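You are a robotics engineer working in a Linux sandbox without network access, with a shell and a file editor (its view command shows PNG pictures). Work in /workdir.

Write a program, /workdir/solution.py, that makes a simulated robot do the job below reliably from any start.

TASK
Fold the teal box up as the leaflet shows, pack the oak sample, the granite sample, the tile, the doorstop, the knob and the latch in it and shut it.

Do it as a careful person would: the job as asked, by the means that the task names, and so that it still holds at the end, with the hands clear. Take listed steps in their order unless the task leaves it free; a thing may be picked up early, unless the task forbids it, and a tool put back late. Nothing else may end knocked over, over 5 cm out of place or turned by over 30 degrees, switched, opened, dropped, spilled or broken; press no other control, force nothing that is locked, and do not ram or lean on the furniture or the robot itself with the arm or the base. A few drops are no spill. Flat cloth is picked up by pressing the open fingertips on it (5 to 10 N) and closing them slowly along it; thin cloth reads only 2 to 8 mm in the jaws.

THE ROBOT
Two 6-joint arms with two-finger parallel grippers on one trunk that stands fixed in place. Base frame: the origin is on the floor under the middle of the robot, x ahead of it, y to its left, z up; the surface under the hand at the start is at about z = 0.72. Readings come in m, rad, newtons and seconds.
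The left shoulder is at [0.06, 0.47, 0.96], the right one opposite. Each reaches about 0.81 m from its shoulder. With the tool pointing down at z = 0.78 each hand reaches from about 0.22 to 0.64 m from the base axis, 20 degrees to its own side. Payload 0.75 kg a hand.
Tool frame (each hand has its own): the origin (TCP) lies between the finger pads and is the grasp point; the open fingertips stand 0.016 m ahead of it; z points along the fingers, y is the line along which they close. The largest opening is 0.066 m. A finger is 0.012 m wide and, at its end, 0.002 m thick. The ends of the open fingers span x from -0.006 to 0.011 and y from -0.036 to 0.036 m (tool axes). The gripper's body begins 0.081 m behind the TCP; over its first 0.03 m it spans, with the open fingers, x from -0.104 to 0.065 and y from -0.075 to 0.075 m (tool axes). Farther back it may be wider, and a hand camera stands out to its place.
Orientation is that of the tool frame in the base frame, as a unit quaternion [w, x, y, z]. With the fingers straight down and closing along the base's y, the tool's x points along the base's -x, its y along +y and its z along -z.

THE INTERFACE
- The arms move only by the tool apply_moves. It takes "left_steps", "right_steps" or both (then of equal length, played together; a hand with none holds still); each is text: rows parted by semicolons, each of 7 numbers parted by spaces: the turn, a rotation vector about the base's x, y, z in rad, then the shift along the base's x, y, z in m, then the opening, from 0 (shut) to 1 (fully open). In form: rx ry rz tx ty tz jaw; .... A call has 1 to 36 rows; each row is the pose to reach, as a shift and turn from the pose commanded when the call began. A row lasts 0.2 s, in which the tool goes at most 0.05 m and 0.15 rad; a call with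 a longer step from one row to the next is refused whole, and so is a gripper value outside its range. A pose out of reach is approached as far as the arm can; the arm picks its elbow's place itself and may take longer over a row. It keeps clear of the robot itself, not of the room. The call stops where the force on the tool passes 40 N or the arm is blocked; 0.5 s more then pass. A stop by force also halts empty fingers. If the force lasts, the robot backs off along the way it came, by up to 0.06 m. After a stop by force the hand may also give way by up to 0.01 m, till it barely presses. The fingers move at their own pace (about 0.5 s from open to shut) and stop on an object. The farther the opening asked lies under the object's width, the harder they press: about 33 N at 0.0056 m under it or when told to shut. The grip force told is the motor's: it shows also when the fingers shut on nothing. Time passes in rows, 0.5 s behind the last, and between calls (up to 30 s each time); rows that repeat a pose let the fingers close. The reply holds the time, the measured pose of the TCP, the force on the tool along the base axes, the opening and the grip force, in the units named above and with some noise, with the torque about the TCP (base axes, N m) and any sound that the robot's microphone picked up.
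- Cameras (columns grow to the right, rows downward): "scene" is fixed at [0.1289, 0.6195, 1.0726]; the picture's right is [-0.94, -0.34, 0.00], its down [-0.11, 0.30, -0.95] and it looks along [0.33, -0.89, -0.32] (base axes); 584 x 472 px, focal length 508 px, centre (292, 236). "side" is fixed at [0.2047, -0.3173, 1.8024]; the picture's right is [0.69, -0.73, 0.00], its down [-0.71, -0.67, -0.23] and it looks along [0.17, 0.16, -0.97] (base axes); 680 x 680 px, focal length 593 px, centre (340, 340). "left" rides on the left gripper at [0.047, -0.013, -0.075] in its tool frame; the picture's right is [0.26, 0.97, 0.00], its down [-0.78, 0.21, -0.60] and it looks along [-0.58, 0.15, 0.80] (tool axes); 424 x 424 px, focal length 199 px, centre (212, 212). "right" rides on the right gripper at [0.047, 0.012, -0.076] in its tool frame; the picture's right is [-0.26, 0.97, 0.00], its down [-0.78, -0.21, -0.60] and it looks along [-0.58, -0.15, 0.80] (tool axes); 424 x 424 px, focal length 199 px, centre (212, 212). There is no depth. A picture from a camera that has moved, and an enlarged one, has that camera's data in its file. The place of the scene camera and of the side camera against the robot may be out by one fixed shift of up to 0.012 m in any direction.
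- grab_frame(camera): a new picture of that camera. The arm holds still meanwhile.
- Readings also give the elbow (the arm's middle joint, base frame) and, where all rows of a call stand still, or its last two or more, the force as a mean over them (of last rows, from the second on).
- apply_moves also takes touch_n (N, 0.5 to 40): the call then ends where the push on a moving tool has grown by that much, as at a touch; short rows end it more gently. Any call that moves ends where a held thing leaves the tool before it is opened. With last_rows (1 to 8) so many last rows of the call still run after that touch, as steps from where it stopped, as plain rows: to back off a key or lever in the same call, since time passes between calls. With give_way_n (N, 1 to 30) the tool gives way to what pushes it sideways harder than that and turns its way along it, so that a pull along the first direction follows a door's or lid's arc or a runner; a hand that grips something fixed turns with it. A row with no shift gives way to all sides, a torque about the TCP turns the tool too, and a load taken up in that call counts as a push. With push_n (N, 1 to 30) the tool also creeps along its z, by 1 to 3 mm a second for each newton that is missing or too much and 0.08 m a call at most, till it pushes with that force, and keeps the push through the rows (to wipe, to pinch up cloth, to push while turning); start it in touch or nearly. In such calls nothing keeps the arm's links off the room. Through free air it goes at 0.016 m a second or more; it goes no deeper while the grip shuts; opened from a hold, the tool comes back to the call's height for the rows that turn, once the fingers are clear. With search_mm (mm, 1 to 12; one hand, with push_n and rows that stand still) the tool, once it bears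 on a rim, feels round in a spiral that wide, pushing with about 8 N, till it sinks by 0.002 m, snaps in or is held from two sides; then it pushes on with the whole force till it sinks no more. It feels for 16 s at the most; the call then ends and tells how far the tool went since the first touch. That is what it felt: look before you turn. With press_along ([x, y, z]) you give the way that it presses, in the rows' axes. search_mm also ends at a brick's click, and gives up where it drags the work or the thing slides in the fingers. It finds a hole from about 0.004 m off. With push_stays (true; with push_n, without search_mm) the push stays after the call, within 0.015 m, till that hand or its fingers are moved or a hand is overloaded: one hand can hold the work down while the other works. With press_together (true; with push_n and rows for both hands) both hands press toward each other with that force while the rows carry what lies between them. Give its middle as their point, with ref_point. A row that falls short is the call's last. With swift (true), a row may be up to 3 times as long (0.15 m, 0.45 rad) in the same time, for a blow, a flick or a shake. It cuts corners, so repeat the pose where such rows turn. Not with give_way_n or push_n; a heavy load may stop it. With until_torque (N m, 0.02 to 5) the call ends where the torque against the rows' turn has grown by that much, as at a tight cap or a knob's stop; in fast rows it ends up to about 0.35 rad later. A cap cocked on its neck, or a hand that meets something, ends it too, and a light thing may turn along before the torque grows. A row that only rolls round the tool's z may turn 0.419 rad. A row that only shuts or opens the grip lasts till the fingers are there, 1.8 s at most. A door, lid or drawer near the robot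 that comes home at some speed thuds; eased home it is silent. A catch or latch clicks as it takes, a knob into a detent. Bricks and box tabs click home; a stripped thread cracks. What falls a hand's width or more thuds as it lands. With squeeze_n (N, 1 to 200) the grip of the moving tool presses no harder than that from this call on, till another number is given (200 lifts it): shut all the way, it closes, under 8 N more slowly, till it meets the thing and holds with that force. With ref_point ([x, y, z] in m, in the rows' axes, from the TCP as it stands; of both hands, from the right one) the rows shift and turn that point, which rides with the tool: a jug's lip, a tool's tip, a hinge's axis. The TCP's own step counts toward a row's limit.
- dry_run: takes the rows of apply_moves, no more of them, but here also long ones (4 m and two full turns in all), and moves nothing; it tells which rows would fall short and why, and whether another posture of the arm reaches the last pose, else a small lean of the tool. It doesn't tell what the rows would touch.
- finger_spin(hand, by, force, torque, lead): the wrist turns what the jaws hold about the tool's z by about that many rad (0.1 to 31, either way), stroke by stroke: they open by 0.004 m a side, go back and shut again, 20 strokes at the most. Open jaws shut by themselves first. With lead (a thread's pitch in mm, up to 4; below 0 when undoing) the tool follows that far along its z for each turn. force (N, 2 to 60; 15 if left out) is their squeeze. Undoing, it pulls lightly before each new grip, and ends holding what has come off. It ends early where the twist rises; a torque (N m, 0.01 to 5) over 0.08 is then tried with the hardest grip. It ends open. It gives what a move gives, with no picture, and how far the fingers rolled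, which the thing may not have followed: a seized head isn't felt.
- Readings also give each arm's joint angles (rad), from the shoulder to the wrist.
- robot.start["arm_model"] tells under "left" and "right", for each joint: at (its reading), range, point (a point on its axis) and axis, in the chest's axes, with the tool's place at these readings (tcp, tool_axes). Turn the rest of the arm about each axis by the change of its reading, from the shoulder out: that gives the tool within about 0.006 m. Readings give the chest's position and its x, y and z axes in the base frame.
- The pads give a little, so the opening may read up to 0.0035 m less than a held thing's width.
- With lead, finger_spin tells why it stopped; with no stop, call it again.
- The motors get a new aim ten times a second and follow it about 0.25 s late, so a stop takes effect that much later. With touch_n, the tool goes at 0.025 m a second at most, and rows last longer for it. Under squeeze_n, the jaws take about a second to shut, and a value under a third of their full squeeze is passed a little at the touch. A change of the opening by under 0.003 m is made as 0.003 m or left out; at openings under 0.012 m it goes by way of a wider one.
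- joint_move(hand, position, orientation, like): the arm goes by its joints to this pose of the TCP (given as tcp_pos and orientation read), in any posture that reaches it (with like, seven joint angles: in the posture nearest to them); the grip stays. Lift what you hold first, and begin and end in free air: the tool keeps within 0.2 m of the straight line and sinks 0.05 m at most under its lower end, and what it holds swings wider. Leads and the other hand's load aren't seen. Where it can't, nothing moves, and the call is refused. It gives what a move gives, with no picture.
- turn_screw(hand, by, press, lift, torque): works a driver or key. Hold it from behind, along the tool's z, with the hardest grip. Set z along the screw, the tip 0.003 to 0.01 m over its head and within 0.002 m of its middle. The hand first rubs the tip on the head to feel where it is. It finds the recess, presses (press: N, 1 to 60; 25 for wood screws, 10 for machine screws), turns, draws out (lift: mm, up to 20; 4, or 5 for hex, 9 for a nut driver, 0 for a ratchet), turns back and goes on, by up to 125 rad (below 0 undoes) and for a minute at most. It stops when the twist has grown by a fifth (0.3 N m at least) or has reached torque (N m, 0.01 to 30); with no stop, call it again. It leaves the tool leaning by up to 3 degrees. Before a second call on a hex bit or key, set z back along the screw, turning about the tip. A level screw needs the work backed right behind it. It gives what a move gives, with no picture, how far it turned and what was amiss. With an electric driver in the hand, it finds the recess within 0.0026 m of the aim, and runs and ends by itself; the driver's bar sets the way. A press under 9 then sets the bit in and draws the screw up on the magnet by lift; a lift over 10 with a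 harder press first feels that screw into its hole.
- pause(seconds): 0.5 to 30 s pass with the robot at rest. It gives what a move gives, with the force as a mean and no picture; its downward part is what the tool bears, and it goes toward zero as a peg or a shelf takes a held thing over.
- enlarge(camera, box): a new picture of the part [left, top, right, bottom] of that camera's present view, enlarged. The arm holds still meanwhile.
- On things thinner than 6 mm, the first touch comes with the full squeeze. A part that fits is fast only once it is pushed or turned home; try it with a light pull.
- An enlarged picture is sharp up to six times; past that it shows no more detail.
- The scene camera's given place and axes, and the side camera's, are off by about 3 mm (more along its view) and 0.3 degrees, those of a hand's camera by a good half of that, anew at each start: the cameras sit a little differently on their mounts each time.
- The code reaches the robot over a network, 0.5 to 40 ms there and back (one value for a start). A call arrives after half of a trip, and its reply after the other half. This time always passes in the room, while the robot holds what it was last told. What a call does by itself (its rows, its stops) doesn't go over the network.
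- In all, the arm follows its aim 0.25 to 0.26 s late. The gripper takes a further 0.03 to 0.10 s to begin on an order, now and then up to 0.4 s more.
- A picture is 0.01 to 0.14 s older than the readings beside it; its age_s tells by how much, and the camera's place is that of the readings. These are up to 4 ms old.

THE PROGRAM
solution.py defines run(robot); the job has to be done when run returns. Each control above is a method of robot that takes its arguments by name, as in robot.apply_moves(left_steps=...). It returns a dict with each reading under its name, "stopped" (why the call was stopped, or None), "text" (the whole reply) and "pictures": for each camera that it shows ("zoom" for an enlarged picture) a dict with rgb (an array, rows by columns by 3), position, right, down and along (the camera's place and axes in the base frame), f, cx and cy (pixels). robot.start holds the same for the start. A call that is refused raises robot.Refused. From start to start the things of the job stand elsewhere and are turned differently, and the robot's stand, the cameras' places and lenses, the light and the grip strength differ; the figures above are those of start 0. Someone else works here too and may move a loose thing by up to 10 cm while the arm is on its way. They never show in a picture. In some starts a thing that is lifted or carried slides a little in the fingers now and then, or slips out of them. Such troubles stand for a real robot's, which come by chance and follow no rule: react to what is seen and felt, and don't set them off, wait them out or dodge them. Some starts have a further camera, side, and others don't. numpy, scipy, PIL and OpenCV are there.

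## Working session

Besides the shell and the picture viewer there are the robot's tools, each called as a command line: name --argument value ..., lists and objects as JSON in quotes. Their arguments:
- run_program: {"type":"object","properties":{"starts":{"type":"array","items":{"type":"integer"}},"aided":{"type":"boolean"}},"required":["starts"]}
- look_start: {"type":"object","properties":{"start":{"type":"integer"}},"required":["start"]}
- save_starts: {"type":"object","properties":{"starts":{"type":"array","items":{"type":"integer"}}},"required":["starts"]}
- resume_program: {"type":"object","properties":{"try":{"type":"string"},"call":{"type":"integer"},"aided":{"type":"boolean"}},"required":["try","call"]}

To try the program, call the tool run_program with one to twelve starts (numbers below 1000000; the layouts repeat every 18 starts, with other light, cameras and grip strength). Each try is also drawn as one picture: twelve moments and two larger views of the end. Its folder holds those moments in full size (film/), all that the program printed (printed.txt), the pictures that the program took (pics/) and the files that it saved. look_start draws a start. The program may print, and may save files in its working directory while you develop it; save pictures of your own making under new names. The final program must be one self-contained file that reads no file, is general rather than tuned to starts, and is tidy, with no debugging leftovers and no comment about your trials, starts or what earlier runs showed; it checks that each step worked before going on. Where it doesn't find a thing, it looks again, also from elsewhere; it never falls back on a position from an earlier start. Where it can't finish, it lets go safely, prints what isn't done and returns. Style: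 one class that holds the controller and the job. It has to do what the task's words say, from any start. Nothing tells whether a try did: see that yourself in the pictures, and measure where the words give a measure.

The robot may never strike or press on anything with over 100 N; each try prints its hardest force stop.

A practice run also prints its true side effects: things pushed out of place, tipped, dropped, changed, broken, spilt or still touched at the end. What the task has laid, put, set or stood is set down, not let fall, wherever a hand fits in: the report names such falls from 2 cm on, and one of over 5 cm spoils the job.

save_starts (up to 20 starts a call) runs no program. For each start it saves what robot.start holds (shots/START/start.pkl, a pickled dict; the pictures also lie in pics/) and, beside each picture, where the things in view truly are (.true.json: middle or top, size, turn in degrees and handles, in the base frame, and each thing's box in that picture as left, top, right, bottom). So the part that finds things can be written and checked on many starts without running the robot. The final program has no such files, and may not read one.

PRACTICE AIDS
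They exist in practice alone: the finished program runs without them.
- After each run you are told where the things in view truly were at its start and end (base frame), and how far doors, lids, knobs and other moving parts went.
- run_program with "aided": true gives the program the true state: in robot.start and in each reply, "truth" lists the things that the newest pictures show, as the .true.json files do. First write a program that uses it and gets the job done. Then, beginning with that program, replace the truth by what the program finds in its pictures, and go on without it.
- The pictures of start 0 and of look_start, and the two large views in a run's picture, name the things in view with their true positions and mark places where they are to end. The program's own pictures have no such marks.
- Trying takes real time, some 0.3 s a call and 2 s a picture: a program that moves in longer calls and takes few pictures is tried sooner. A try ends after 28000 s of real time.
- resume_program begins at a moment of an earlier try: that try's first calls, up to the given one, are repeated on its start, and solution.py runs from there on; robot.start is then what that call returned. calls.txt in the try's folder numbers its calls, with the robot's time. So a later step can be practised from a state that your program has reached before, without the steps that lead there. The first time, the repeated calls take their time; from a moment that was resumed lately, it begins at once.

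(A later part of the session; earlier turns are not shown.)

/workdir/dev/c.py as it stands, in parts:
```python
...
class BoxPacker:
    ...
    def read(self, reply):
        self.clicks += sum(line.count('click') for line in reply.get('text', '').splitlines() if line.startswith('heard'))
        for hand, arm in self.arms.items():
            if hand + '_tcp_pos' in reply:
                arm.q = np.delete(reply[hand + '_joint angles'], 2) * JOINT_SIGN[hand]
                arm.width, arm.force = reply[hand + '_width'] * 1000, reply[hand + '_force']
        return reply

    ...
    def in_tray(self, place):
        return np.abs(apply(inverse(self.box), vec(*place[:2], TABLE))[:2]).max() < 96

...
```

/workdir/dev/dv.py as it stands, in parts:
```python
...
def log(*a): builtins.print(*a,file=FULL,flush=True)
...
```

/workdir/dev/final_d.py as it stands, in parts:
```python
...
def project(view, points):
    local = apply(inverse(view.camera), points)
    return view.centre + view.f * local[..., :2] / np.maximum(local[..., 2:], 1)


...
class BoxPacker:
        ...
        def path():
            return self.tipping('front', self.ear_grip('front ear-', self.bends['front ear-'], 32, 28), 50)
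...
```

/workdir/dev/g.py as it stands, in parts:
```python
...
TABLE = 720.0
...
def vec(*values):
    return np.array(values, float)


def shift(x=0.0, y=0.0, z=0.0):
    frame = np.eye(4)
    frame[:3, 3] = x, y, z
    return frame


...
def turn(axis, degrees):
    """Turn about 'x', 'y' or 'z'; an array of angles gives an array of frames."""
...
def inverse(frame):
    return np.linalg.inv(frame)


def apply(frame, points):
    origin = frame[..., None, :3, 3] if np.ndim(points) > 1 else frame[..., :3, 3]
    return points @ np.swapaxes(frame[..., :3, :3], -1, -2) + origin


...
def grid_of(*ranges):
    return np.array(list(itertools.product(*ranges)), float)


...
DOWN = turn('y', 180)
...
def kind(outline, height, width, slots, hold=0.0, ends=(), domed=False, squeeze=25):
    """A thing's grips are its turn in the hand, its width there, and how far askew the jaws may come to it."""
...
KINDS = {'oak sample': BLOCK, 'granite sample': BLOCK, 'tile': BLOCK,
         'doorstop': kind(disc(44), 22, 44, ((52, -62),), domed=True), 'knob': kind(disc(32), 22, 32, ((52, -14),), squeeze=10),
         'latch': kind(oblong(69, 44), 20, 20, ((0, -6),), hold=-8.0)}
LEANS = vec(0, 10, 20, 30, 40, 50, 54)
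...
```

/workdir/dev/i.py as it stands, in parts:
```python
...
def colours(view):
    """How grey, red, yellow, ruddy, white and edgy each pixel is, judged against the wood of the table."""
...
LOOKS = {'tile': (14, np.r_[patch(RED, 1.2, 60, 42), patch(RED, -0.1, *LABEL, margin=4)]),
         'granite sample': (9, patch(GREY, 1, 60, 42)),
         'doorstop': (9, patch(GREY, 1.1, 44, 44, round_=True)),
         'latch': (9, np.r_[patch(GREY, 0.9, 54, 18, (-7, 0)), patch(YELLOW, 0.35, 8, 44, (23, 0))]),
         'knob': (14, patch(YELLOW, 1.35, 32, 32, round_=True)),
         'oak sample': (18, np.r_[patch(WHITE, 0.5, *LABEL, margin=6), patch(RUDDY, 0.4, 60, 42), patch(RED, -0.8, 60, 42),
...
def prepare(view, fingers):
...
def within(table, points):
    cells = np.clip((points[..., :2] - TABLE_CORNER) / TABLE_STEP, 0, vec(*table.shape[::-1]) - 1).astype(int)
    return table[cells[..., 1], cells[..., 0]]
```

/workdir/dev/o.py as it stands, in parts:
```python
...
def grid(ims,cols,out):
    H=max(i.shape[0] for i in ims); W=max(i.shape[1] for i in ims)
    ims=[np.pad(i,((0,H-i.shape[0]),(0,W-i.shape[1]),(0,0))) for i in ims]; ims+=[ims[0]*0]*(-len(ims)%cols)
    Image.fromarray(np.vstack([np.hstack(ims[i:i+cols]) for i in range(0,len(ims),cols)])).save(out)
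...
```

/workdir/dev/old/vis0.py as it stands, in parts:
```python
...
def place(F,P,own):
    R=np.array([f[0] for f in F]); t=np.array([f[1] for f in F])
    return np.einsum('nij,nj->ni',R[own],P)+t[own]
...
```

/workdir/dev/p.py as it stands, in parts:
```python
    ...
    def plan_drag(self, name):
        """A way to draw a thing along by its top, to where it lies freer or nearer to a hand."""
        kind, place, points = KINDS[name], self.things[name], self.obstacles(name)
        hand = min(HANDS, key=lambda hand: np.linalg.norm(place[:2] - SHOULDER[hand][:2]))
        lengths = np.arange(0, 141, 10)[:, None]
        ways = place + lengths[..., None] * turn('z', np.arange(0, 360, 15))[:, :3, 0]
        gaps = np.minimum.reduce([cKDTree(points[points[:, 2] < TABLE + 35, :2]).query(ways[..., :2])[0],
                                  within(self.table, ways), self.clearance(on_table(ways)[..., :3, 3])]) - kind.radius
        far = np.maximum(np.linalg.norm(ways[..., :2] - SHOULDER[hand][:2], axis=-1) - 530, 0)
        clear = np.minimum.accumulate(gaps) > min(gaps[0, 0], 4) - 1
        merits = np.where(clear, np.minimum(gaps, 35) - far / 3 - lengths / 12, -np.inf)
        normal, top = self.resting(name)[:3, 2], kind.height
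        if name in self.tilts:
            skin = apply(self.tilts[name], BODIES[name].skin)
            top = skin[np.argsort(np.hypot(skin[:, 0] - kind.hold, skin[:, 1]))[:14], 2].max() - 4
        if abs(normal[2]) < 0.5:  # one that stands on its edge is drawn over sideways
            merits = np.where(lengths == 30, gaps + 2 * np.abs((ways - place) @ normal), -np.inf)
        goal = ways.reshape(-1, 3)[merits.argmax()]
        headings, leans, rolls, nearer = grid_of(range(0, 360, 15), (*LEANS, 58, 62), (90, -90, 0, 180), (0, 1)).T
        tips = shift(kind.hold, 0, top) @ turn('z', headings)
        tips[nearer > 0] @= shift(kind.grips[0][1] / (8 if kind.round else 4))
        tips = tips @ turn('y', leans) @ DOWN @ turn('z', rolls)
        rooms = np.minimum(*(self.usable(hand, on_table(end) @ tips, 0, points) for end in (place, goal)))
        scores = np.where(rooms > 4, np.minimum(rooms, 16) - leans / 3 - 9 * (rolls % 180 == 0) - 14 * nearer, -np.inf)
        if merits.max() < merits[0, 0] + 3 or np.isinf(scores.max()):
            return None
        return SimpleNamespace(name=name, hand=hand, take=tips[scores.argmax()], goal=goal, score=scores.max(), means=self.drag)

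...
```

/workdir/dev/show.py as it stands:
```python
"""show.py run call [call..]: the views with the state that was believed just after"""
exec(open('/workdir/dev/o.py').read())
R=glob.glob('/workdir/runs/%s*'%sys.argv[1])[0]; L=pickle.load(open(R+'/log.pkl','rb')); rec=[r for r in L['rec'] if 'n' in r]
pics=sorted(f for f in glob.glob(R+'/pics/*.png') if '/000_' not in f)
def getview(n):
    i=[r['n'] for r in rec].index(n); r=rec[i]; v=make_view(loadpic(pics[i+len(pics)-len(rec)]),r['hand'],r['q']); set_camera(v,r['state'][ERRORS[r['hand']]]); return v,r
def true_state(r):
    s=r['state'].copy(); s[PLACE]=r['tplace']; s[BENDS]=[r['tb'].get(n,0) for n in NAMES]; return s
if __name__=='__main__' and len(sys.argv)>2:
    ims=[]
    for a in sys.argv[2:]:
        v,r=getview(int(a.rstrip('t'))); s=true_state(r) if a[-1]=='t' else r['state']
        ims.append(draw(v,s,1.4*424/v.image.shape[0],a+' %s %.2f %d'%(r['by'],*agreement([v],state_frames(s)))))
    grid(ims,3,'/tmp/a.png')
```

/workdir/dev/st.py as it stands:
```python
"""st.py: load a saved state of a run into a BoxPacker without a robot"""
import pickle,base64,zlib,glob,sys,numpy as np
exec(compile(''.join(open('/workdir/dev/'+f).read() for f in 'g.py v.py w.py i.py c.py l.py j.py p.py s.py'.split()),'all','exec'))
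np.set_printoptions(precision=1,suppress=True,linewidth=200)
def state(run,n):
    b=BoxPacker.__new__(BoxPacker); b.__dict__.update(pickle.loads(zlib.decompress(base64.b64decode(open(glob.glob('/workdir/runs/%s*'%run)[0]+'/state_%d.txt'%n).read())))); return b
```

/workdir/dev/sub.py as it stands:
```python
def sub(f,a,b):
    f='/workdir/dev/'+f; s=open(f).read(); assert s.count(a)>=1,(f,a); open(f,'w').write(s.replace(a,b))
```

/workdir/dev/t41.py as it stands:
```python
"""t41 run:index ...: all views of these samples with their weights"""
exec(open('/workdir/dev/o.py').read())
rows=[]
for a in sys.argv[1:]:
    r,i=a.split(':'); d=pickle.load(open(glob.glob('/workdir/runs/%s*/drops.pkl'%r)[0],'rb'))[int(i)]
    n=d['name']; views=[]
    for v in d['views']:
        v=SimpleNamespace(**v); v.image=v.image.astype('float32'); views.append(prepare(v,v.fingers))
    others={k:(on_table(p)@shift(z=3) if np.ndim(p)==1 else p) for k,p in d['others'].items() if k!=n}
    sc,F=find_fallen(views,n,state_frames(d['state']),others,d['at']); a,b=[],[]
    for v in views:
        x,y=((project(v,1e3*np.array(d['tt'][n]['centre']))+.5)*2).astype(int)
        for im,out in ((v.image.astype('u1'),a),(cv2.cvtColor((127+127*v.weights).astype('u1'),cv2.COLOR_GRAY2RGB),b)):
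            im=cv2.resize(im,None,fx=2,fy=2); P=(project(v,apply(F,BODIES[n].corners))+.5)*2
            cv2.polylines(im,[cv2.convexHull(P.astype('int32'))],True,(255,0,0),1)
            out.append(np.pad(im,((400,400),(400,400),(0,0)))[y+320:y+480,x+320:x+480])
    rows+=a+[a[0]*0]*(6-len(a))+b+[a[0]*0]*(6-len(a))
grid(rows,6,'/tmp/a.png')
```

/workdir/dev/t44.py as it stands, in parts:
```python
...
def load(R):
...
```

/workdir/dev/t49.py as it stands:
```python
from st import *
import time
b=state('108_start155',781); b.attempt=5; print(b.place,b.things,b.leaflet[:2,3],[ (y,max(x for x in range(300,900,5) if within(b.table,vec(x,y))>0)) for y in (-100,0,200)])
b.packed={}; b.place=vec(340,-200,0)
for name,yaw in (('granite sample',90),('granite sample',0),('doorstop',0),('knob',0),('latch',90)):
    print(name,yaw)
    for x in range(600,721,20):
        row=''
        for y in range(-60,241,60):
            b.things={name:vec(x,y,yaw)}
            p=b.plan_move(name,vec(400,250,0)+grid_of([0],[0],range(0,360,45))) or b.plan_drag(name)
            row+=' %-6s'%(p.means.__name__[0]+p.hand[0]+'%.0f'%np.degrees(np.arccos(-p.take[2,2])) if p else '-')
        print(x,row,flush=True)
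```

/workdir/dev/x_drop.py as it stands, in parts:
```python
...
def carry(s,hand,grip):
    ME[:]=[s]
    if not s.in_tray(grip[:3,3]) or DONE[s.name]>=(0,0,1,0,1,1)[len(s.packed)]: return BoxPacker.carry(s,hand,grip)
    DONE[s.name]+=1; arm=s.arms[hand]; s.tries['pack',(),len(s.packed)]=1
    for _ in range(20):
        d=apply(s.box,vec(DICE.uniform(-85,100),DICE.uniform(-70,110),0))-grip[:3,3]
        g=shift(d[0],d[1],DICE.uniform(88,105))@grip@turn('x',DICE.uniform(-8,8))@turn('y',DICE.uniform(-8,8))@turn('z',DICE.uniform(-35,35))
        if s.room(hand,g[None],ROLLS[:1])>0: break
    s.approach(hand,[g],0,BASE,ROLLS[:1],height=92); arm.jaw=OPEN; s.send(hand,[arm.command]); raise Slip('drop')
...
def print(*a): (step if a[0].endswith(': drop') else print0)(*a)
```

```bash
cd /workdir/dev; cat > /tmp/e.py <<'E'
import sys; sys.path.insert(0,'.')
from sub import sub
sub('p.py','''        headings, leans, rolls, nearer = grid_of(range(0, 360, 15), (*LEANS, 58, 62), (90, -90, 0, 180), (0, 1)).T
        tips = shift(kind.hold, 0, top) @ turn('z', headings)
        tips[nearer > 0] @= shift(kind.grips[0][1] / (8 if kind.round else 4))
        tips = tips @ turn('y', leans) @ DOWN @ turn('z', rolls)
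''','''        headings, leans, rolls, nearer = grid_of(range(0, 360, 10), LEANS, (90, -90), (0, 7, 14, 21)).T
        tips = shift(kind.hold, 0, top) @ turn('z', headings)
        tips[:, :3, 3] += nearer[:, None] * tips[:, :3, 0]
        on_top = nearer < 8 if kind.round else np.abs(tips[:, 1, 3]) < kind.grips[0][1] / 2 - 4
        tips = tips @ turn('y', leans) @ DOWN @ turn('z', rolls)
''')
sub('p.py',"np.where(rooms > 4, np.minimum(rooms, 16) - leans / 3 - 9 * (rolls % 180 == 0) - 14 * nearer,","np.where(on_top & (rooms > 2), np.minimum(rooms, 16) - leans / 3 - nearer,")
E
python3 /tmp/e.py; time python3 t49.py | head -17; cat ../runs/108_start153/steps.txt | grep -v "^#" | sed -n '/pack/,$p' | cut -c1-110 | head -20;  sed -n '/== 652/,/== 663/p;/== 730/,/== 787/p' ../runs/108_start153/full.txt | cut -c1-150
```

```text
[339.6 -43.2   4.9] {'granite sample': array([643.5,  11. ,  -3.9])} [ 605.  -303.2] [(-100, 845), (0, 850), (200, 855)]
granite sample 90
600  dr30   dl50   ll40   ll30   ll20   ll0   
620  dr30   dl54   ll54   ll30   ll30   ll20  
640  dr30   dl54   dl50   ll54   ll30   ll30  
660  -      -      dl50   ll54   ll30   ll20  
680  -      -      dl54   dl50   ll50   ll30  
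700  -      -      -      dl50   ll54   ll40  
720  -      -      -      dl54   dl50   ll54  
granite sample 0
600  dr30   ll54   ll40   ll30   ll10   ll0   
620  dr30   dl54   ll54   ll30   ll20   ll10  
640  dr30   dl54   ll54   ll50   ll30   ll20  
660  -      -      dl50   ll50   ll30   ll20  
680  -      -      dl54   ll54   ll50   ll30  
700  -      -      -      dl50   ll54   ll40  
720  -      -      -      dl54   ll54   ll54  
437 pack  tile:l[1 -5 -2] LIFT tile o66 lean10 sc37 w41.4 | 
456 pack  door:r[-3 -5] LIFT door o66 lean0 sc36 w42.6 | 
pack did not work: drop
480 pack  w2.7 >[430 60 -8] (498 err[-2 -4 -1] rim 81/88 inner 98/91 a[0.97 0.97]) knob:l[1 -2] LIFT knob o56 
541 pack  knob:l[0 -3] LIFT knob o56 lean10 sc39 w28.9 | 
560 pack  gran:r[5 -1 -0] LIFT gran o66 lean30 sc23 w41.4 | 
pack did not work: drop
582 pack  oak :l[0 -2 -0] LIFT oak  o66 lean20 sc17 w41.0 w0.0 (603 err[-2 -4 -1] rim 81/88 inner 98/91 a[0.98
632 pack  LIFT oak * o55 lean4 sc31 w41.0 | 
drag latc 165 -1 > 179 122
652 pack  latc:l[2 -6 -0] w0.0 | 
pack did not work: drop
663 pack  latc:l[5 -7 -1] LIFT latc o50 lean30 sc22 w19.4 w0.0 (685 err[-2 -4 -1] rim 81/88 inner 98/91 a[0.97
drag latc 83 72 > 111 62
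730 pack  w0.0 (744 err[-2 -4 -0] rim 81/88 inner 98/91 a[0.97 0.97]) things latc[-8 -12 -2] oak [0 -2 -1] kno
drag latc 79 70 > 107 59
787 pack  w0.0 (802 err[-1 -4 -1] rim 81/88 inner 98/91 a[0.96 0.96]) things latc[-5 -11 19] oak [0 -3 -1] kno
drag latc 83 73 > 111 62
845 pack  w0.0 (858 err[-1 -4 -1] rim 81/88 inner 98/91 a[0.96 0.96]) things latc[-9 -13 -2] oak [0 -3 -1] kno
drag latc 78 70 > 106 59
== 652 pack 
   656 spot latch by[-1.5 -3.3 0.2] err[1.7 -6.0 -0.1]
drag latc 165 -1 > 179 122
    657 l jaws 0 w0.0 e[-1 3 -6] F[-2 1 2] box[0 4 1 0] 
    660 l move w0.0 e[-2 0 -1] F[11 -6 -4] box[0 4 1 0] 
    661 l move w0.0 e[-1 -2 2] F[-9 5 13] box[0 4 1 0] 
    662 l move w0.0 e[-3 -9 3] F[8 -5 2] box[0 4 1 0] 
    663 l move w0.0 e[0 3 -2] F[7 -2 -4] box[0 4 1 0] 
652 pack  latc:l[2 -6 -0] w0.0 | 
== 663 pack 
== 730 pack 
drag latc 83 72 > 111 62
    733 l jaws 0 w0.0 e[2 -3 2] F[-7 3 -0] box[1 4 1 0] 
    736 l move w0.0 e[1 1 -0] F[10 -4 -2] box[1 4 1 0] 
    737 l move w0.0 e[-7 -10 -3] F[-5 -2 8] box[1 4 1 0] 
    738 l move w0.0 e[-3 3 -9] F[-9 4 1] box[1 5 0 0] 
    739 l move w0.0 e[2 1 4] F[2 -2 -4] box[1 5 0 0] 
   744 survey at[429 58 -9] by[0 0 -0] err[-1.5 -4.4 -0.1] agree[0.97 0.97] rim 81/88 inner 98/91
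#4 latc at 84 78 50 tilt 77/54 0.73 err -6 -8 -8
730 pack  w0.0 (744 err[-2 -4 -0] rim 81/88 inner 98/91 a[0.97 0.97]) things latc[-8 -12 -2] oak [0 -2 -1] knob[2 -5] tile[0 -7 5] door[2 -5] gran[3 -
== 787 pack Traceback (most recent call last):
  File "/workdir/dev/t49.py", line 13, in <module>
    print(x,row,flush=True)
    ~~~~~^^^^^^^^^^^^^^^^^^
BrokenPipeError: [Errno 32] Broken pipe
Exception ignored on flushing sys.stdout:
BrokenPipeError: [Errno 32] Broken pipe

real	0m9.011s
user	0m8.875s
sys	0m0.059s
```

```bash
cd /workdir/dev; python3 t41.py 108_start153:3 108_start155:0 108_start155:2
```

```text
(no output)
```

View /tmp/a.png

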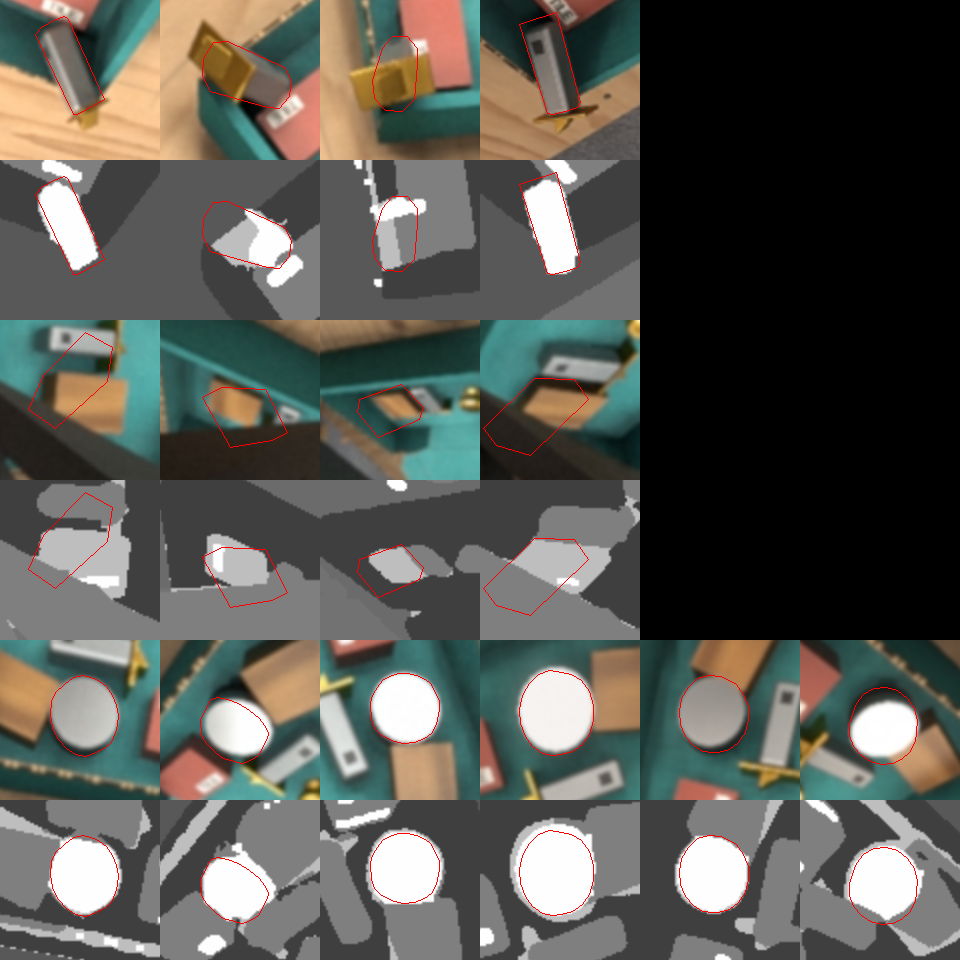

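```bash
cd /workdir/dev; sed -n '/== 437/,/survey/p' ../runs/108_start156/full.txt | cut -c1-170;  sed -n '/== 330/,/survey/p;/== 375/,/survey/p' ../runs/108_start158/full.txt | cut -c1-170 | grep -B5 -A3 STOP; sed -n '/== 309/,/survey/p' ../runs/108_start153/full.txt | cut -c1-170 | grep -B6 "did not"
```

```text
== 437 pack 
   443 spot latch by[-4.9 -7.9 0.4] err[-2.1 2.9 1.0]
    445 l move w50.9 e[0 -1 0] F[-3 5 2] box[-4 -5 -2 0] 
   STOP stopped in row 3 (left hand): the force on the tool passed its limit at 40 N (the readings are from after the stop); the commanded pose is now the measured one
    446 l move w50.9 e[0 0 0] F[1 -3 -4] box[-4 -5 -2 0] 
pack did not work: stopped in row 3 (left hand): the force on the tool passed its limit at 40 N (the readings are from after the stop); the commanded pose is now the meas
    447 l move w50.9 e[8 -4 14] F[1 0 -4] box[-4 -5 -2 0] 
   455 survey at[321 -132 9] by[6 2 -1] err[9.3 8.4 1.2] agree[0.99 0.99] rim 81/89 inner 98/90 be+ 93/89
    386 l move w50.4 e[4 0 0] F[-4 8 2] box[-3 4 1 0] fe- 95 front 89 rim 55 fe+ 94
    387 l move w47.6 e[5 2 -1] F[-3 6 3] box[-3 4 1 0] front 87
    388 l move w47.2 e[5 2 -0] F[-2 7 6] box[-3 4 1 0] fe- 98 front 91 rim 58 inner 41 fe+ 97
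    389 l move w44.4 e[3 2 -4] F[-3 6 4] box[-3 4 1 0] fe- 92 front 89 rim 82 inner 44 fe+ 92
    390 l move w37.6 e[3 2 -4] F[-4 7 5] box[-3 4 1 0] fe- 90 rim 94 inner 46 fe+ 90
   STOP stopped in row 3 (left hand): the held thing left the tool; the commanded pose is now the measured one
    391 l move w29.2 e[0 0 0] F[1 -2 3] box[-3 4 1 0] rim 98 inner 55
    392 r move w0.0 e[1 2 2] F[3 3 4] box[-3 4 1 0] 
    393 r move w0.0 e[-1 1 1] F[4 5 10] box[-3 3 0 0] 
--
    402 l jaws 0 w8.8 e[-4 3 -12] F[6 -13 -4] box[-7 5 2 0] 
    403 l jaws 0 soft w9.2 e[-5 3 -12] F[3 -9 -5] box[-7 5 2 0] 
    404 l move w9.6 e[-4 3 -6] F[-8 13 23] box[-8 5 2 0] rim 75 inner 105
    405 l jaws 0 w8.4 e[-4 3 -7] F[-4 7 26] box[-8 4 2 0] 
    406 l jaws 0 soft w8.8 e[-4 3 -7] F[-4 6 26] box[-8 4 2 0] 
   STOP stopped in row 3 (left hand): the force on the tool passed its limit at 40 N (the readings are from after the stop); the commanded pose is now the measured one
    407 l move w8.8 e[0 0 0] F[1 -2 5] box[-7 4 2 0] 
roll in did not work: stopped in row 3 (left hand): the force on the tool passed its limit at 40 N (the readings are from after the stop); the commanded pose is now the m
    408 l jaws 24 w24.4 e[1 1 -0] F[2 -3 2] box[-7 4 2 0] rim 77 inner 102
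== 309 roll_in 
   313 spot oak sample by[-1.2 0.2 -1.4] err[2.2 -3.6 -0.3]
    317 l move w65.7 e[0 2 1] F[1 -1 2] box[6 3 1 0] 
    318 l move w66.1 e[2 -9 16] F[-2 6 20] box[6 3 1 0] 
roll in did not work: the left hand met something on its way
```

```bash
cd /workdir/dev; sed -n '/def rim_grip/,/def start_back/p' j.py
```

```text
    def rim_grip(front, rim, out=1.3):
        """The fingertips lie on the narrow rim, and the fingers keep the inner wall in line with it."""
        return facing(crease('rim', {'front': front}), rim, out)

    def curl_path(self):
        """The grip begins too deep, since the card slides out till the crease is at the fingertips, but never in."""
        front, rim = self.bends['front'], self.bends['rim']
        return [self.rim_grip(front, rim, 85), self.rim_grip(front - 1, rim, -3)] \
            + [self.rim_grip(front - 6, angle) for angle in sweep(rim, 146 - front)]

    def curl_rim(self):
        """Bend the crease at the front wall's top, while the wall is kept low."""
        self.make_room([('right', self.curl_path())])
        path = self.take_hold(self.curl_path, 26)
        front = self.bends['front']
        self.check_box('right')
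        self.grip('right', 1.5, 9)
        self.move('right', path[2:], push=5)
        self.wait(10)
        self.move('right', [self.rim_grip(front - 3, angle) for angle in sweep(141 - front, 50)], push=0)
        self.jaws('right', 24)
        self.move('right', self.rim_grip(front - 3, 50, 85))

    @staticmethod
    def astride(y, z, lean, width):
        """The fingers stand astride the front wall, the outer one's tip at y and z."""
        return facing(shift(0, y, z) @ turn('z', 90), 90 - lean, 0, off=-width / 2)

    def roll_in(self):
        """The right hand holds the floor down; the left one stands the front wall up and rolls its top over the ears."""
        tips = shift(0, -42, CARD) @ turn('x', 28) @ DOWN
        hold = [shift(z=60) @ tips, tips]
        path = [self.astride(*key[:4]) for key in ROLLING]
        self.make_room([('left', path), ('right', hold)])
        self.hold_down('right', hold)
        self.approach('left', path, 50)
        self.glance('left')
        for frame, (*_, width, push) in zip(path[1:], ROLLING[1:]):
            self.arms['left'].jaw = width
            if not self.rub('left', frame, push) or frame is path[-3]:
                self.press('right', tips, 20 if width > 30 else 11)  # toward the end the wall levers the floor up
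        self.seat_tabs('left')
        self.move('right', hold[0], push=0)

    def seat_tabs(self, hand):
        """Squeeze the front wall's layers together, so that the tabs get over their slots, and stroke them down."""
        for _ in range(3):
            width = self.jaws(hand, 0)
            if width < 9.6:
                break
            self.jaws(hand, width + 5)  # rocking the fingers lifts the tabs, which scrape on the floor
            self.rub(hand, self.astride(103.5, 15, -6, width + 4), 0)
            self.jaws(hand, 0)
            self.rub(hand, self.astride(103, 17, 5, (width + 9) / 2), 0)
        for height in (12, 7):
            self.jaws(hand, 0)
            self.jaws(hand, 0, squeeze=6)
            self.rub(hand, self.astride(103, height, 0, 9), 8)
            if self.clicks >= 2:
                break
        self.rub(hand, self.astride(103, 12, 0, 9), 0)
        self.jaws(hand, 24, squeeze=6)
        self.move(hand, self.astride(110, 90, 0, 24))

    def rub(self, hand, frame, push):
        """Move with the card between the fingers; the robot stops short of the end if the card gives way."""
        try:
            self.move(hand, frame, step=10, twist=4, push=push)
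        except Slip as trouble:
            if 'left the tool' not in str(trouble):
                raise
            arm = self.arms[hand]
            arm.way = vec(0, -1, -1, 0, 0, 0)  # such a stop leaves the arm hanging below its command
            arm.command = self.command(hand, arm.q)
            return False
        return True

    @staticmethod
    def front_grip(height=26.0):
        return facing(shift(0, 98.1, CARD / 2) @ turn('z', 90), 90, height)

    def lock_front(self):
        """Press the front wall's top down square and its tabs home; if they haven't clicked by then, seat them anew."""
        press = [self.front_grip(height) @ turn('z', 90) for height in (75, 51)]
        pinch = [self.front_grip(80), self.front_grip(18)]
        hand = max(HANDS, key=lambda hand: self.room_for(self.place[None], [(hand, press), (hand, pinch)])[0])
        self.make_room([(hand, press), (hand, pinch)])
        self.park(HANDS[hand == 'left'])
        self.approach(hand, press, OPEN)
        self.glance(hand)
        self.move(hand, shift(z=8) @ press[1], settle=True)
        self.press(hand, press[1], 22 if self.locked else 25)
        self.squared = self.locked
        self.move(hand, press[0], push=0)
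        if not self.locked:
            self.take_hold(lambda: pinch, 46, hand=hand)
            self.seat_tabs(hand)

    def start_back(self):
```

```bash
cd /workdir/dev; python3 - <<'E'
import pickle,numpy as np
L=pickle.load(open('/workdir/runs/108_start156/log.pkl','rb'))
for r in L['rec']:
    if 'n' in r and 440<r['n']<470: print(r['n'],r['by'],r['tt']['latch'].round())
E
cat > /tmp/e.py <<'E'
import sys; sys.path.insert(0,'.')
from sub import sub
sub('p.py','''        if abs(normal[2]) < 0.5:  # one that stands on its edge is drawn over sideways
            merits = np.where(lengths == 30, gaps + 2 * np.abs((ways - place) @ normal), -np.inf)
''','''        if top > 32:  # one that stands on its edge or leans is drawn over sideways, away from the nearest wall
            from_walls = np.abs(np.abs(apply(inverse(self.box), ways * (1, 1, 0))[..., :2]).max(-1) - 96 - 200 * inside + 100)
            merits = np.where(lengths == 40, 2 * from_walls + np.abs((ways - place) @ normal), -np.inf)
''')
E
sed -n '/def plan_drag/,/def clear_way/p' p.py
```

```text
443 seek [299. 173.   3.]
454 survey [254. 113.  30.]
455 close_up [254. 113.  30.]
458 look_for_things [254. 113.  30.]
460 look_for_things [254. 113.  30.]
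464 check_box [254. 113.  30.]
    def plan_drag(self, name):
        """A way to draw a thing along by its top, to where it lies freer or nearer to a hand."""
        kind, place, points = KINDS[name], self.things[name], self.obstacles(name)
        hand = min(HANDS, key=lambda hand: np.linalg.norm(place[:2] - SHOULDER[hand][:2]))
        lengths = np.arange(0, 141, 10)[:, None]
        ways = place + lengths[..., None] * turn('z', np.arange(0, 360, 15))[:, :3, 0]
        gaps = np.minimum.reduce([cKDTree(points[points[:, 2] < TABLE + 35, :2]).query(ways[..., :2])[0],
                                  within(self.table, ways), self.clearance(on_table(ways)[..., :3, 3])]) - kind.radius
        far = np.maximum(np.linalg.norm(ways[..., :2] - SHOULDER[hand][:2], axis=-1) - 530, 0)
        clear = np.minimum.accumulate(gaps) > min(gaps[0, 0], 4) - 1
        merits = np.where(clear, np.minimum(gaps, 35) - far / 3 - lengths / 12, -np.inf)
        normal, top = self.resting(name)[:3, 2], kind.height
        if name in self.tilts:
            skin = apply(self.tilts[name], BODIES[name].skin)
            top = skin[np.argsort(np.hypot(skin[:, 0] - kind.hold, skin[:, 1]))[:14], 2].max() - 4
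        if abs(normal[2]) < 0.5:  # one that stands on its edge is drawn over sideways
            merits = np.where(lengths == 30, gaps + 2 * np.abs((ways - place) @ normal), -np.inf)
        goal = ways.reshape(-1, 3)[merits.argmax()]
        headings, leans, rolls, nearer = grid_of(range(0, 360, 10), LEANS, (90, -90), (0, 7, 14, 21)).T
        tips = shift(kind.hold, 0, top) @ turn('z', headings)
        tips[:, :3, 3] += nearer[:, None] * tips[:, :3, 0]
        on_top = nearer < 8 if kind.round else np.abs(tips[:, 1, 3]) < kind.grips[0][1] / 2 - 4
        tips = tips @ turn('y', leans) @ DOWN @ turn('z', rolls)
        rooms = np.minimum(*(self.usable(hand, on_table(end) @ tips, 0, points) for end in (place, goal)))
        scores = np.where(on_top & (rooms > 2), np.minimum(rooms, 16) - leans / 3 - nearer, -np.inf)
        if merits.max() < merits[0, 0] + 3 or np.isinf(scores.max()):
            return None
        return SimpleNamespace(name=name, hand=hand, take=tips[scores.argmax()], goal=goal, score=scores.max(), means=self.drag)

    def clear_way(self, route):
```

```bash
cd /workdir/dev; cat > /tmp/e.py <<'E'
import sys; sys.path.insert(0,'.')
from sub import sub
sub('p.py','''        if abs(normal[2]) < 0.5:  # one that stands on its edge is drawn over sideways
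            merits = np.where(lengths == 30, gaps + 2 * np.abs((ways - place) @ normal), -np.inf)
''','''        if top > 30:  # one that stands on its edge or leans is drawn over sideways, away from the walls
            outward = np.linalg.norm(ways[..., :2] - self.place[:2], axis=-1) * (-2 if self.in_tray(place) else 2)
            merits = np.where(lengths == 40, outward + np.abs((ways - place) @ normal) + np.minimum(within(self.table, ways), 70) * 5,
                              -np.inf)
''')
sub('p.py','''            merits = np.where(lengths == 40, outward + np.abs((ways - place) @ normal) + np.minimum(within(self.table, ways), 70) * 5,
                              -np.inf)
''','''            merits = outward + np.abs((ways - place) @ normal) + 5 * np.minimum(within(self.table, ways), 70)
            merits = np.where(lengths == 40, merits, -np.inf)
''')
sub('x_drop.py',"DICE.uniform(-85,100),DICE.uniform(-70,110)","DICE.uniform(-70,95),DICE.uniform(-70,110)")
E
python3 /tmp/e.py; cat dry; grep -n "unset\|tilts\|__init__" fake.py | head; ./mk dev "" 108_start155 781; time ./dry 2>&1 | tail -20
```

```text
#!/bin/bash
cd /workdir/dev; export OMP_NUM_THREADS=1 OPENBLAS_NUM_THREADS=1; (python3 fake.py $(seq ${1:-0} 2 ${2:-17}) > /tmp/f1 2>&1 &  python3 fake.py $(seq $((${1:-0}+1)) 2 ${2:-17}) >/tmp/f2 2>&1; wait); cat /tmp/f1 /tmp/f2 | grep -v "^The box" | tr -d "'" > /tmp/dry.txt
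python3 - <<'PY'
import re
for l in open('/tmp/dry.txt'):
    w=l.split()
    if not re.search(r'FAIL|Error|\{|!-|![0-2]\b|Not done',l): continue
    print(w[0],int(w[0])%18 if w[0].isdigit() else l,'slides',len(re.findall(r'\[\d+,',l)),' '.join(x for x in re.findall(r'\S*(?:!-|![0-2]\b|\{)\S*|FAIL.*|.*Error.*',l))[:260])
PY
12:    def __init__(s,st):
real	2m5.788s
user	3m44.037s
sys	0m17.033s
```

```bash
cd /workdir/dev; wc -l /tmp/dry.txt; head -c 400 /tmp/dry.txt
```

```text
18 /tmp/dry.txt
0 tip_Ef+ raisSf+[38,-30,-24] stanSs+ tip_Ef- raisSf-[40,-26,-56] stanSs- turnEf-[41,-30,16] turnEf+ starF raisF curlR til:l FETCH l20/20 doo:l FETCH l0/0 rollI[39,-8,0] starB lockF oak:l l0/0 kno:r l20/20 gra:l l0/0 pack[34,-2,0] til:l l10/10 doo:l l20/20 lat:l l54/40 bendWw+[36,-8,8] bendWw- bendT swinL[34,-10,8] | calls 439 rows 3139 18s
2 tip_Eb+ raisSb+[33,-62,32] stanSs+ tip_Eb-[43,-66,0] ra
```

resume_program --try "108_start155" --call 781 --aided true

```text
start 155: the program ran to its end; ended at 1744 s after 201 calls; force stops 0; side effects: none; picture: runs/109_start155/film.png
truly, at the start (base frame, m): teal box middle [0.365, -0.251, 0.721], turned 151.0 degrees; oak sample middle [0.39, 0.074, 0.729], turned 87.0 degrees; teal box inside top [0.364, -0.253, 0.723], turned 151.0 degrees; granite sample middle [0.578, -0.038, 0.729], turned -91.0 degrees; tile middle [0.417, 0.19, 0.729], turned -106.0 degrees; doorstop middle [0.28, 0.011, 0.731], turned 17.0 degrees; knob middle [0.53, 0.16, 0.731], turned 85.0 degrees; latch middle [0.268, 0.098, 0.73], turned 92.0 degrees; teal box left side middle [0.472, -0.309, 0.721], turned to 0.0 degrees (shut 90.0, open 0.0); teal box front wall middle [0.426, -0.14, 0.721], turned to -0.0 degrees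 (shut 90.0, open 0.0); teal box wall top middle [0.439, -0.116, 0.721], turned to -0.0 degrees (shut 90.0, open 0.0); teal box left front ear middle [0.532, -0.197, 0.721], turned to -0.0 degrees (shut 90.0, open 0.0); teal box back wall middle [0.305, -0.362, 0.721], turned to -0.0 degrees (shut 90.0, open 0.0); teal box right side middle [0.259, -0.193, 0.721], turned to 0.0 degrees (shut 90.0, open 0.0); teal box inner wall middle [0.452, -0.092, 0.721], turned to 0.0 degrees (shut 90.0, open 0.0); teal box left back ear middle [0.411, -0.419, 0.721], turned to 0.0 degrees (shut 90.0, open 0.0)
truly, at the end (base frame, m): teal box middle [0.343, -0.043, 0.721], turned -174.0 degrees; oak sample middle [0.298, 0.01, 0.732], turned 79.0 degrees; teal box inside top [0.344, -0.044, 0.723], turned -174.0 degrees; granite sample middle [0.636, 0.008, 0.729], turned -90.0 degrees; tile middle [0.311, -0.117, 0.732], turned 92.0 degrees; doorstop middle [0.401, -0.092, 0.734], turned 124.0 degrees; knob middle [0.395, -0.052, 0.734], turned 0.0 degrees; latch middle [0.344, -0.043, 0.733], turned -84.0 degrees; teal box lid flap middle [0.377, -0.388, 0.814], turned to 0.1 degrees (shut 90.0, open 0.0); teal box right lid wing middle [0.256, -0.293, 0.775], turned to 0.3 degrees (shut 90.0, open 0.0); teal box lid middle [0.366, -0.279, 0.773], turned to -2.3 degrees (shut 90.0, open 0.0); teal box left lid wing middle [0.477, -0.272, 0.775], turned to 0.3 degrees (shut 90.0, open 0.0); teal box right back ear middle [0.284, -0.15, 0.746], turned to 84.7 degrees (shut 90.0, open 0.0); teal box back wall middle [0.355, -0.167, 0.731], turned to 22.4 degrees (shut 90.0, open 0.0); teal box left back ear middle [0.422, -0.134, 0.746], turned to 90.2 degrees (shut 90.0,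 open 0.0)
truly, parts that move: teal box left side turns from 90 (shut) to 0 (open) degrees: 0 at the start, -0.1 to 139.4 on the way, 89.2 at the end; teal box front wall turns from 90 (shut) to 0 (open) degrees: -0 at the start, -0.9 to 90.5 on the way, 89.4 at the end; teal box wall top turns from 90 (shut) to 0 (open) degrees: -0 at the start, -0.1 to 101.4 on the way, 88.1 at the end; teal box left front ear turns from 90 (shut) to 0 (open) degrees: -0 at the start, -7.1 to 157.4 on the way, 89.6 at the end; teal box back wall turns from 90 (shut) to 0 (open) degrees: -0 at the start, -0.5 to 24.7 on the way, 22.4 at the end; teal box right side turns from 90 (shut) to 0 (open) degrees: 0 at the start, -0.3 to 139 on the way, 89 at the end; teal box inner wall turns from 90 (shut) to 0 (open) degrees: 0 at the start, 0 to 108.9 on the way, 91 at the end; teal box left back ear turns from 90 (shut) to 0 (open) degrees: 0 at the start, -8.8 to 157.9 on the way, 90.2 at the end
781 pack did not work: a pose was out of reach
840 pack did not work: no hand can take the granite sample
885 pack did not work: no hand can take the granite sample
931 pack did not work: no hand can take the granite sample
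972 Not done (pack keeps failing): the box is not shut; not packed: granite sample.
972 END calls 982 t 1744 cpu 60 {'oak ': '-39 57 12', 'tile': '-40 -70 12', 'door': '53 -55 14', 'knob': '51 -14 14', 'latc': '1 0 13'} front 89 back 22 lid -2 tuck 0 w+ 0 w- 0
```

```bash
cd /workdir/dev; cat ../runs/109_start155/full.txt | cut -c1-420 | head -24; grep -c . ../runs/109_start155/calls.txt
```

```text
== 781 pack 
   785 spot granite sample by[-1.9 -1.6 3.2] err[2.5 4.4 89.3]
    786 l jaws 0 w0.0 e[1 1 -0] F[-2 4 2] box[3 0 1 0] 
    790 l move w0.0 e[-2 3 -5] F[-1 1 2] box[3 0 1 0] 
    791 l move w0.0 e[2 0 3] F[-1 1 9] box[3 0 1 0] 
   REACH ['left hand out of reach, approached as far as the arm can: row 7 (row 7: joint 6 at its end (1 is at the shoulder); short by 0.005 m and 0.017 rad)'] {'left': '-0.68 1.11 1.08 1.40 0.16 -2.96 want -0.64 0.84 1.73 2.98 0.41 -4.55', 'right': '0.21 -0.36 2.03 0.01 1.44 0.24 want 0.21 -0.36 2.03 0.01 1.45 0.24'}
    792 l move w0.0 e[0 0 0] F[4 -3 2] box[3 0 1 0] 
pack did not work: a pose was out of reach
   REACH ['left hand out of reach, approached as far as the arm can: row 1 (row 1: joint 6 at its end (1 is at the shoulder); short by 0.009 m and 0.017 rad)'] {'left': '-0.68 1.07 1.13 1.41 0.17 -2.96 want -0.69 0.91 1.35 1.97 0.18 -3.53', 'right': '0.21 -0.36 2.03 0.01 1.44 0.24 want 0.21 -0.36 2.03 0.01 1.45 0.24'}
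    793 l move w0.0 e[0 0 0] F[5 -4 -6] box[3 0 1 0] 
   REACH ['left hand out of reach, approached as far as the arm can: row 2 (row 2: joint 6 at its end (1 is at the shoulder); short by 0.014 m and 0.017 rad)'] {'left': '-0.69 0.98 1.17 1.39 0.18 -2.97 want -0.69 0.88 1.38 1.88 0.19 -3.45', 'right': '0.21 -0.36 2.03 0.01 1.44 0.24 want 0.21 -0.36 2.03 0.01 1.45 0.24'}
    794 l move w0.0 e[0 0 0] F[4 -3 -5] box[3 0 1 0] 
   REACH ['left hand out of reach, approached as far as the arm can: row 2 (row 2: joint 6 at its end (1 is at the shoulder); short by 0.014 m and 0.017 rad)'] {'left': '-0.69 0.91 1.21 1.41 0.19 -2.98 want -0.70 0.80 1.41 1.78 0.19 -3.37', 'right': '0.21 -0.36 2.03 0.01 1.44 0.24 want 0.21 -0.36 2.03 0.01 1.45 0.24'}
    795 l move w0.0 e[0 0 0] F[5 -4 -4] box[3 0 1 0] 
   801 survey at[340 -42 5] by[0 1 0] err[-3.2 0.8 -1.1] agree[0.99 0.99] rim 81/88 inner 98/91 be+ 94/90 be- 90/85
781 pack  gran:l[3 4 89] w0.0 (801 err[-3 1 -1] rim 81/88 a[0.99 0.99]) things gran[2 -2 -7] oak [-12 -13 16] knob[-1 -1] tile[-4 -1 1] latc[0 0 1] door[1 -1] | 
== 836 pack 
   840 spot granite sample by[-0.3 -14.8 -84.0] err[1.7 -16.9 88.6]
836 pack  gran:l[2 -17 89] | 
== 840 pack 
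pack did not work: no hand can take the granite sample
    841 l move w65.8 e[1 2 -2] F[4 -5 -4] box[3 -1 1 0] 
   846 survey at[340 -42 5] by[1 1 -0] err[-2.6 1.4 -1.1] agree[0.99 0.99] rim 81/88 inner 98/91 be+ 94/90 be- 90/85
840 pack  (846 err[-3 1 -1] rim 81/88 a[0.99 0.99]) things gran[5 -2 0] oak [-11 -12 16] knob[0 -1] tile[-3 -1 1] latc[0 0 1] door[2 -2] | 
982
```

```bash
cd /workdir/dev; cat > t50.py <<'E'
import sys; A=sys.argv[1:]; sys.argv=sys.argv[:2]; __name__='x'; exec(open('show.py').read())
name=[n for n in KINDS if n.startswith(A[1])][0]; ims=[]
for n in A[2:]:
    v,r=getview(int(n)); prepare(v,L['fingers'][v.hand]); x,y=project(v,vec(*r['tt'][name][:2],TABLE+10)).astype(int)
    for im in (v.image.astype('u1'),cv2.cvtColor((255*v.colours[int(LOOKS[name][1][0,2])]*(.4+.6*v.known)).astype('u1'),cv2.COLOR_GRAY2RGB)):
        ims.append(cv2.resize(np.pad(im,((70,70),(70,70),(0,0)))[y:y+140,x:x+140],(210,210)))
grid(ims,6,'/tmp/a.png')
E
python3 - <<'E'
import pickle
print([(r['n'],r['by'][:4],r['hand'][0]) for r in pickle.load(open('/workdir/runs/109_start155/log.pkl','rb'))['rec'] if 'n' in r][:20])
E
python3 t50.py 109_start155 gran 785 840
```

```text
[(785, 'seek', 'l'), (800, 'surv', 'r'), (801, 'clos', 'l'), (804, 'look', 'r'), (806, 'look', 'r'), (809, 'look', 'l'), (811, 'look', 'l'), (813, 'look', 'l'), (815, 'look', 'l'), (817, 'look', 'l'), (820, 'look', 'r'), (822, 'look', 'r'), (824, 'look', 'r'), (827, 'look', 'l'), (829, 'look', 'l'), (831, 'look', 'l'), (833, 'look', 'l'), (836, 'look', 'r'), (840, 'seek', 'l'), (845, 'surv', 'r')]
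```

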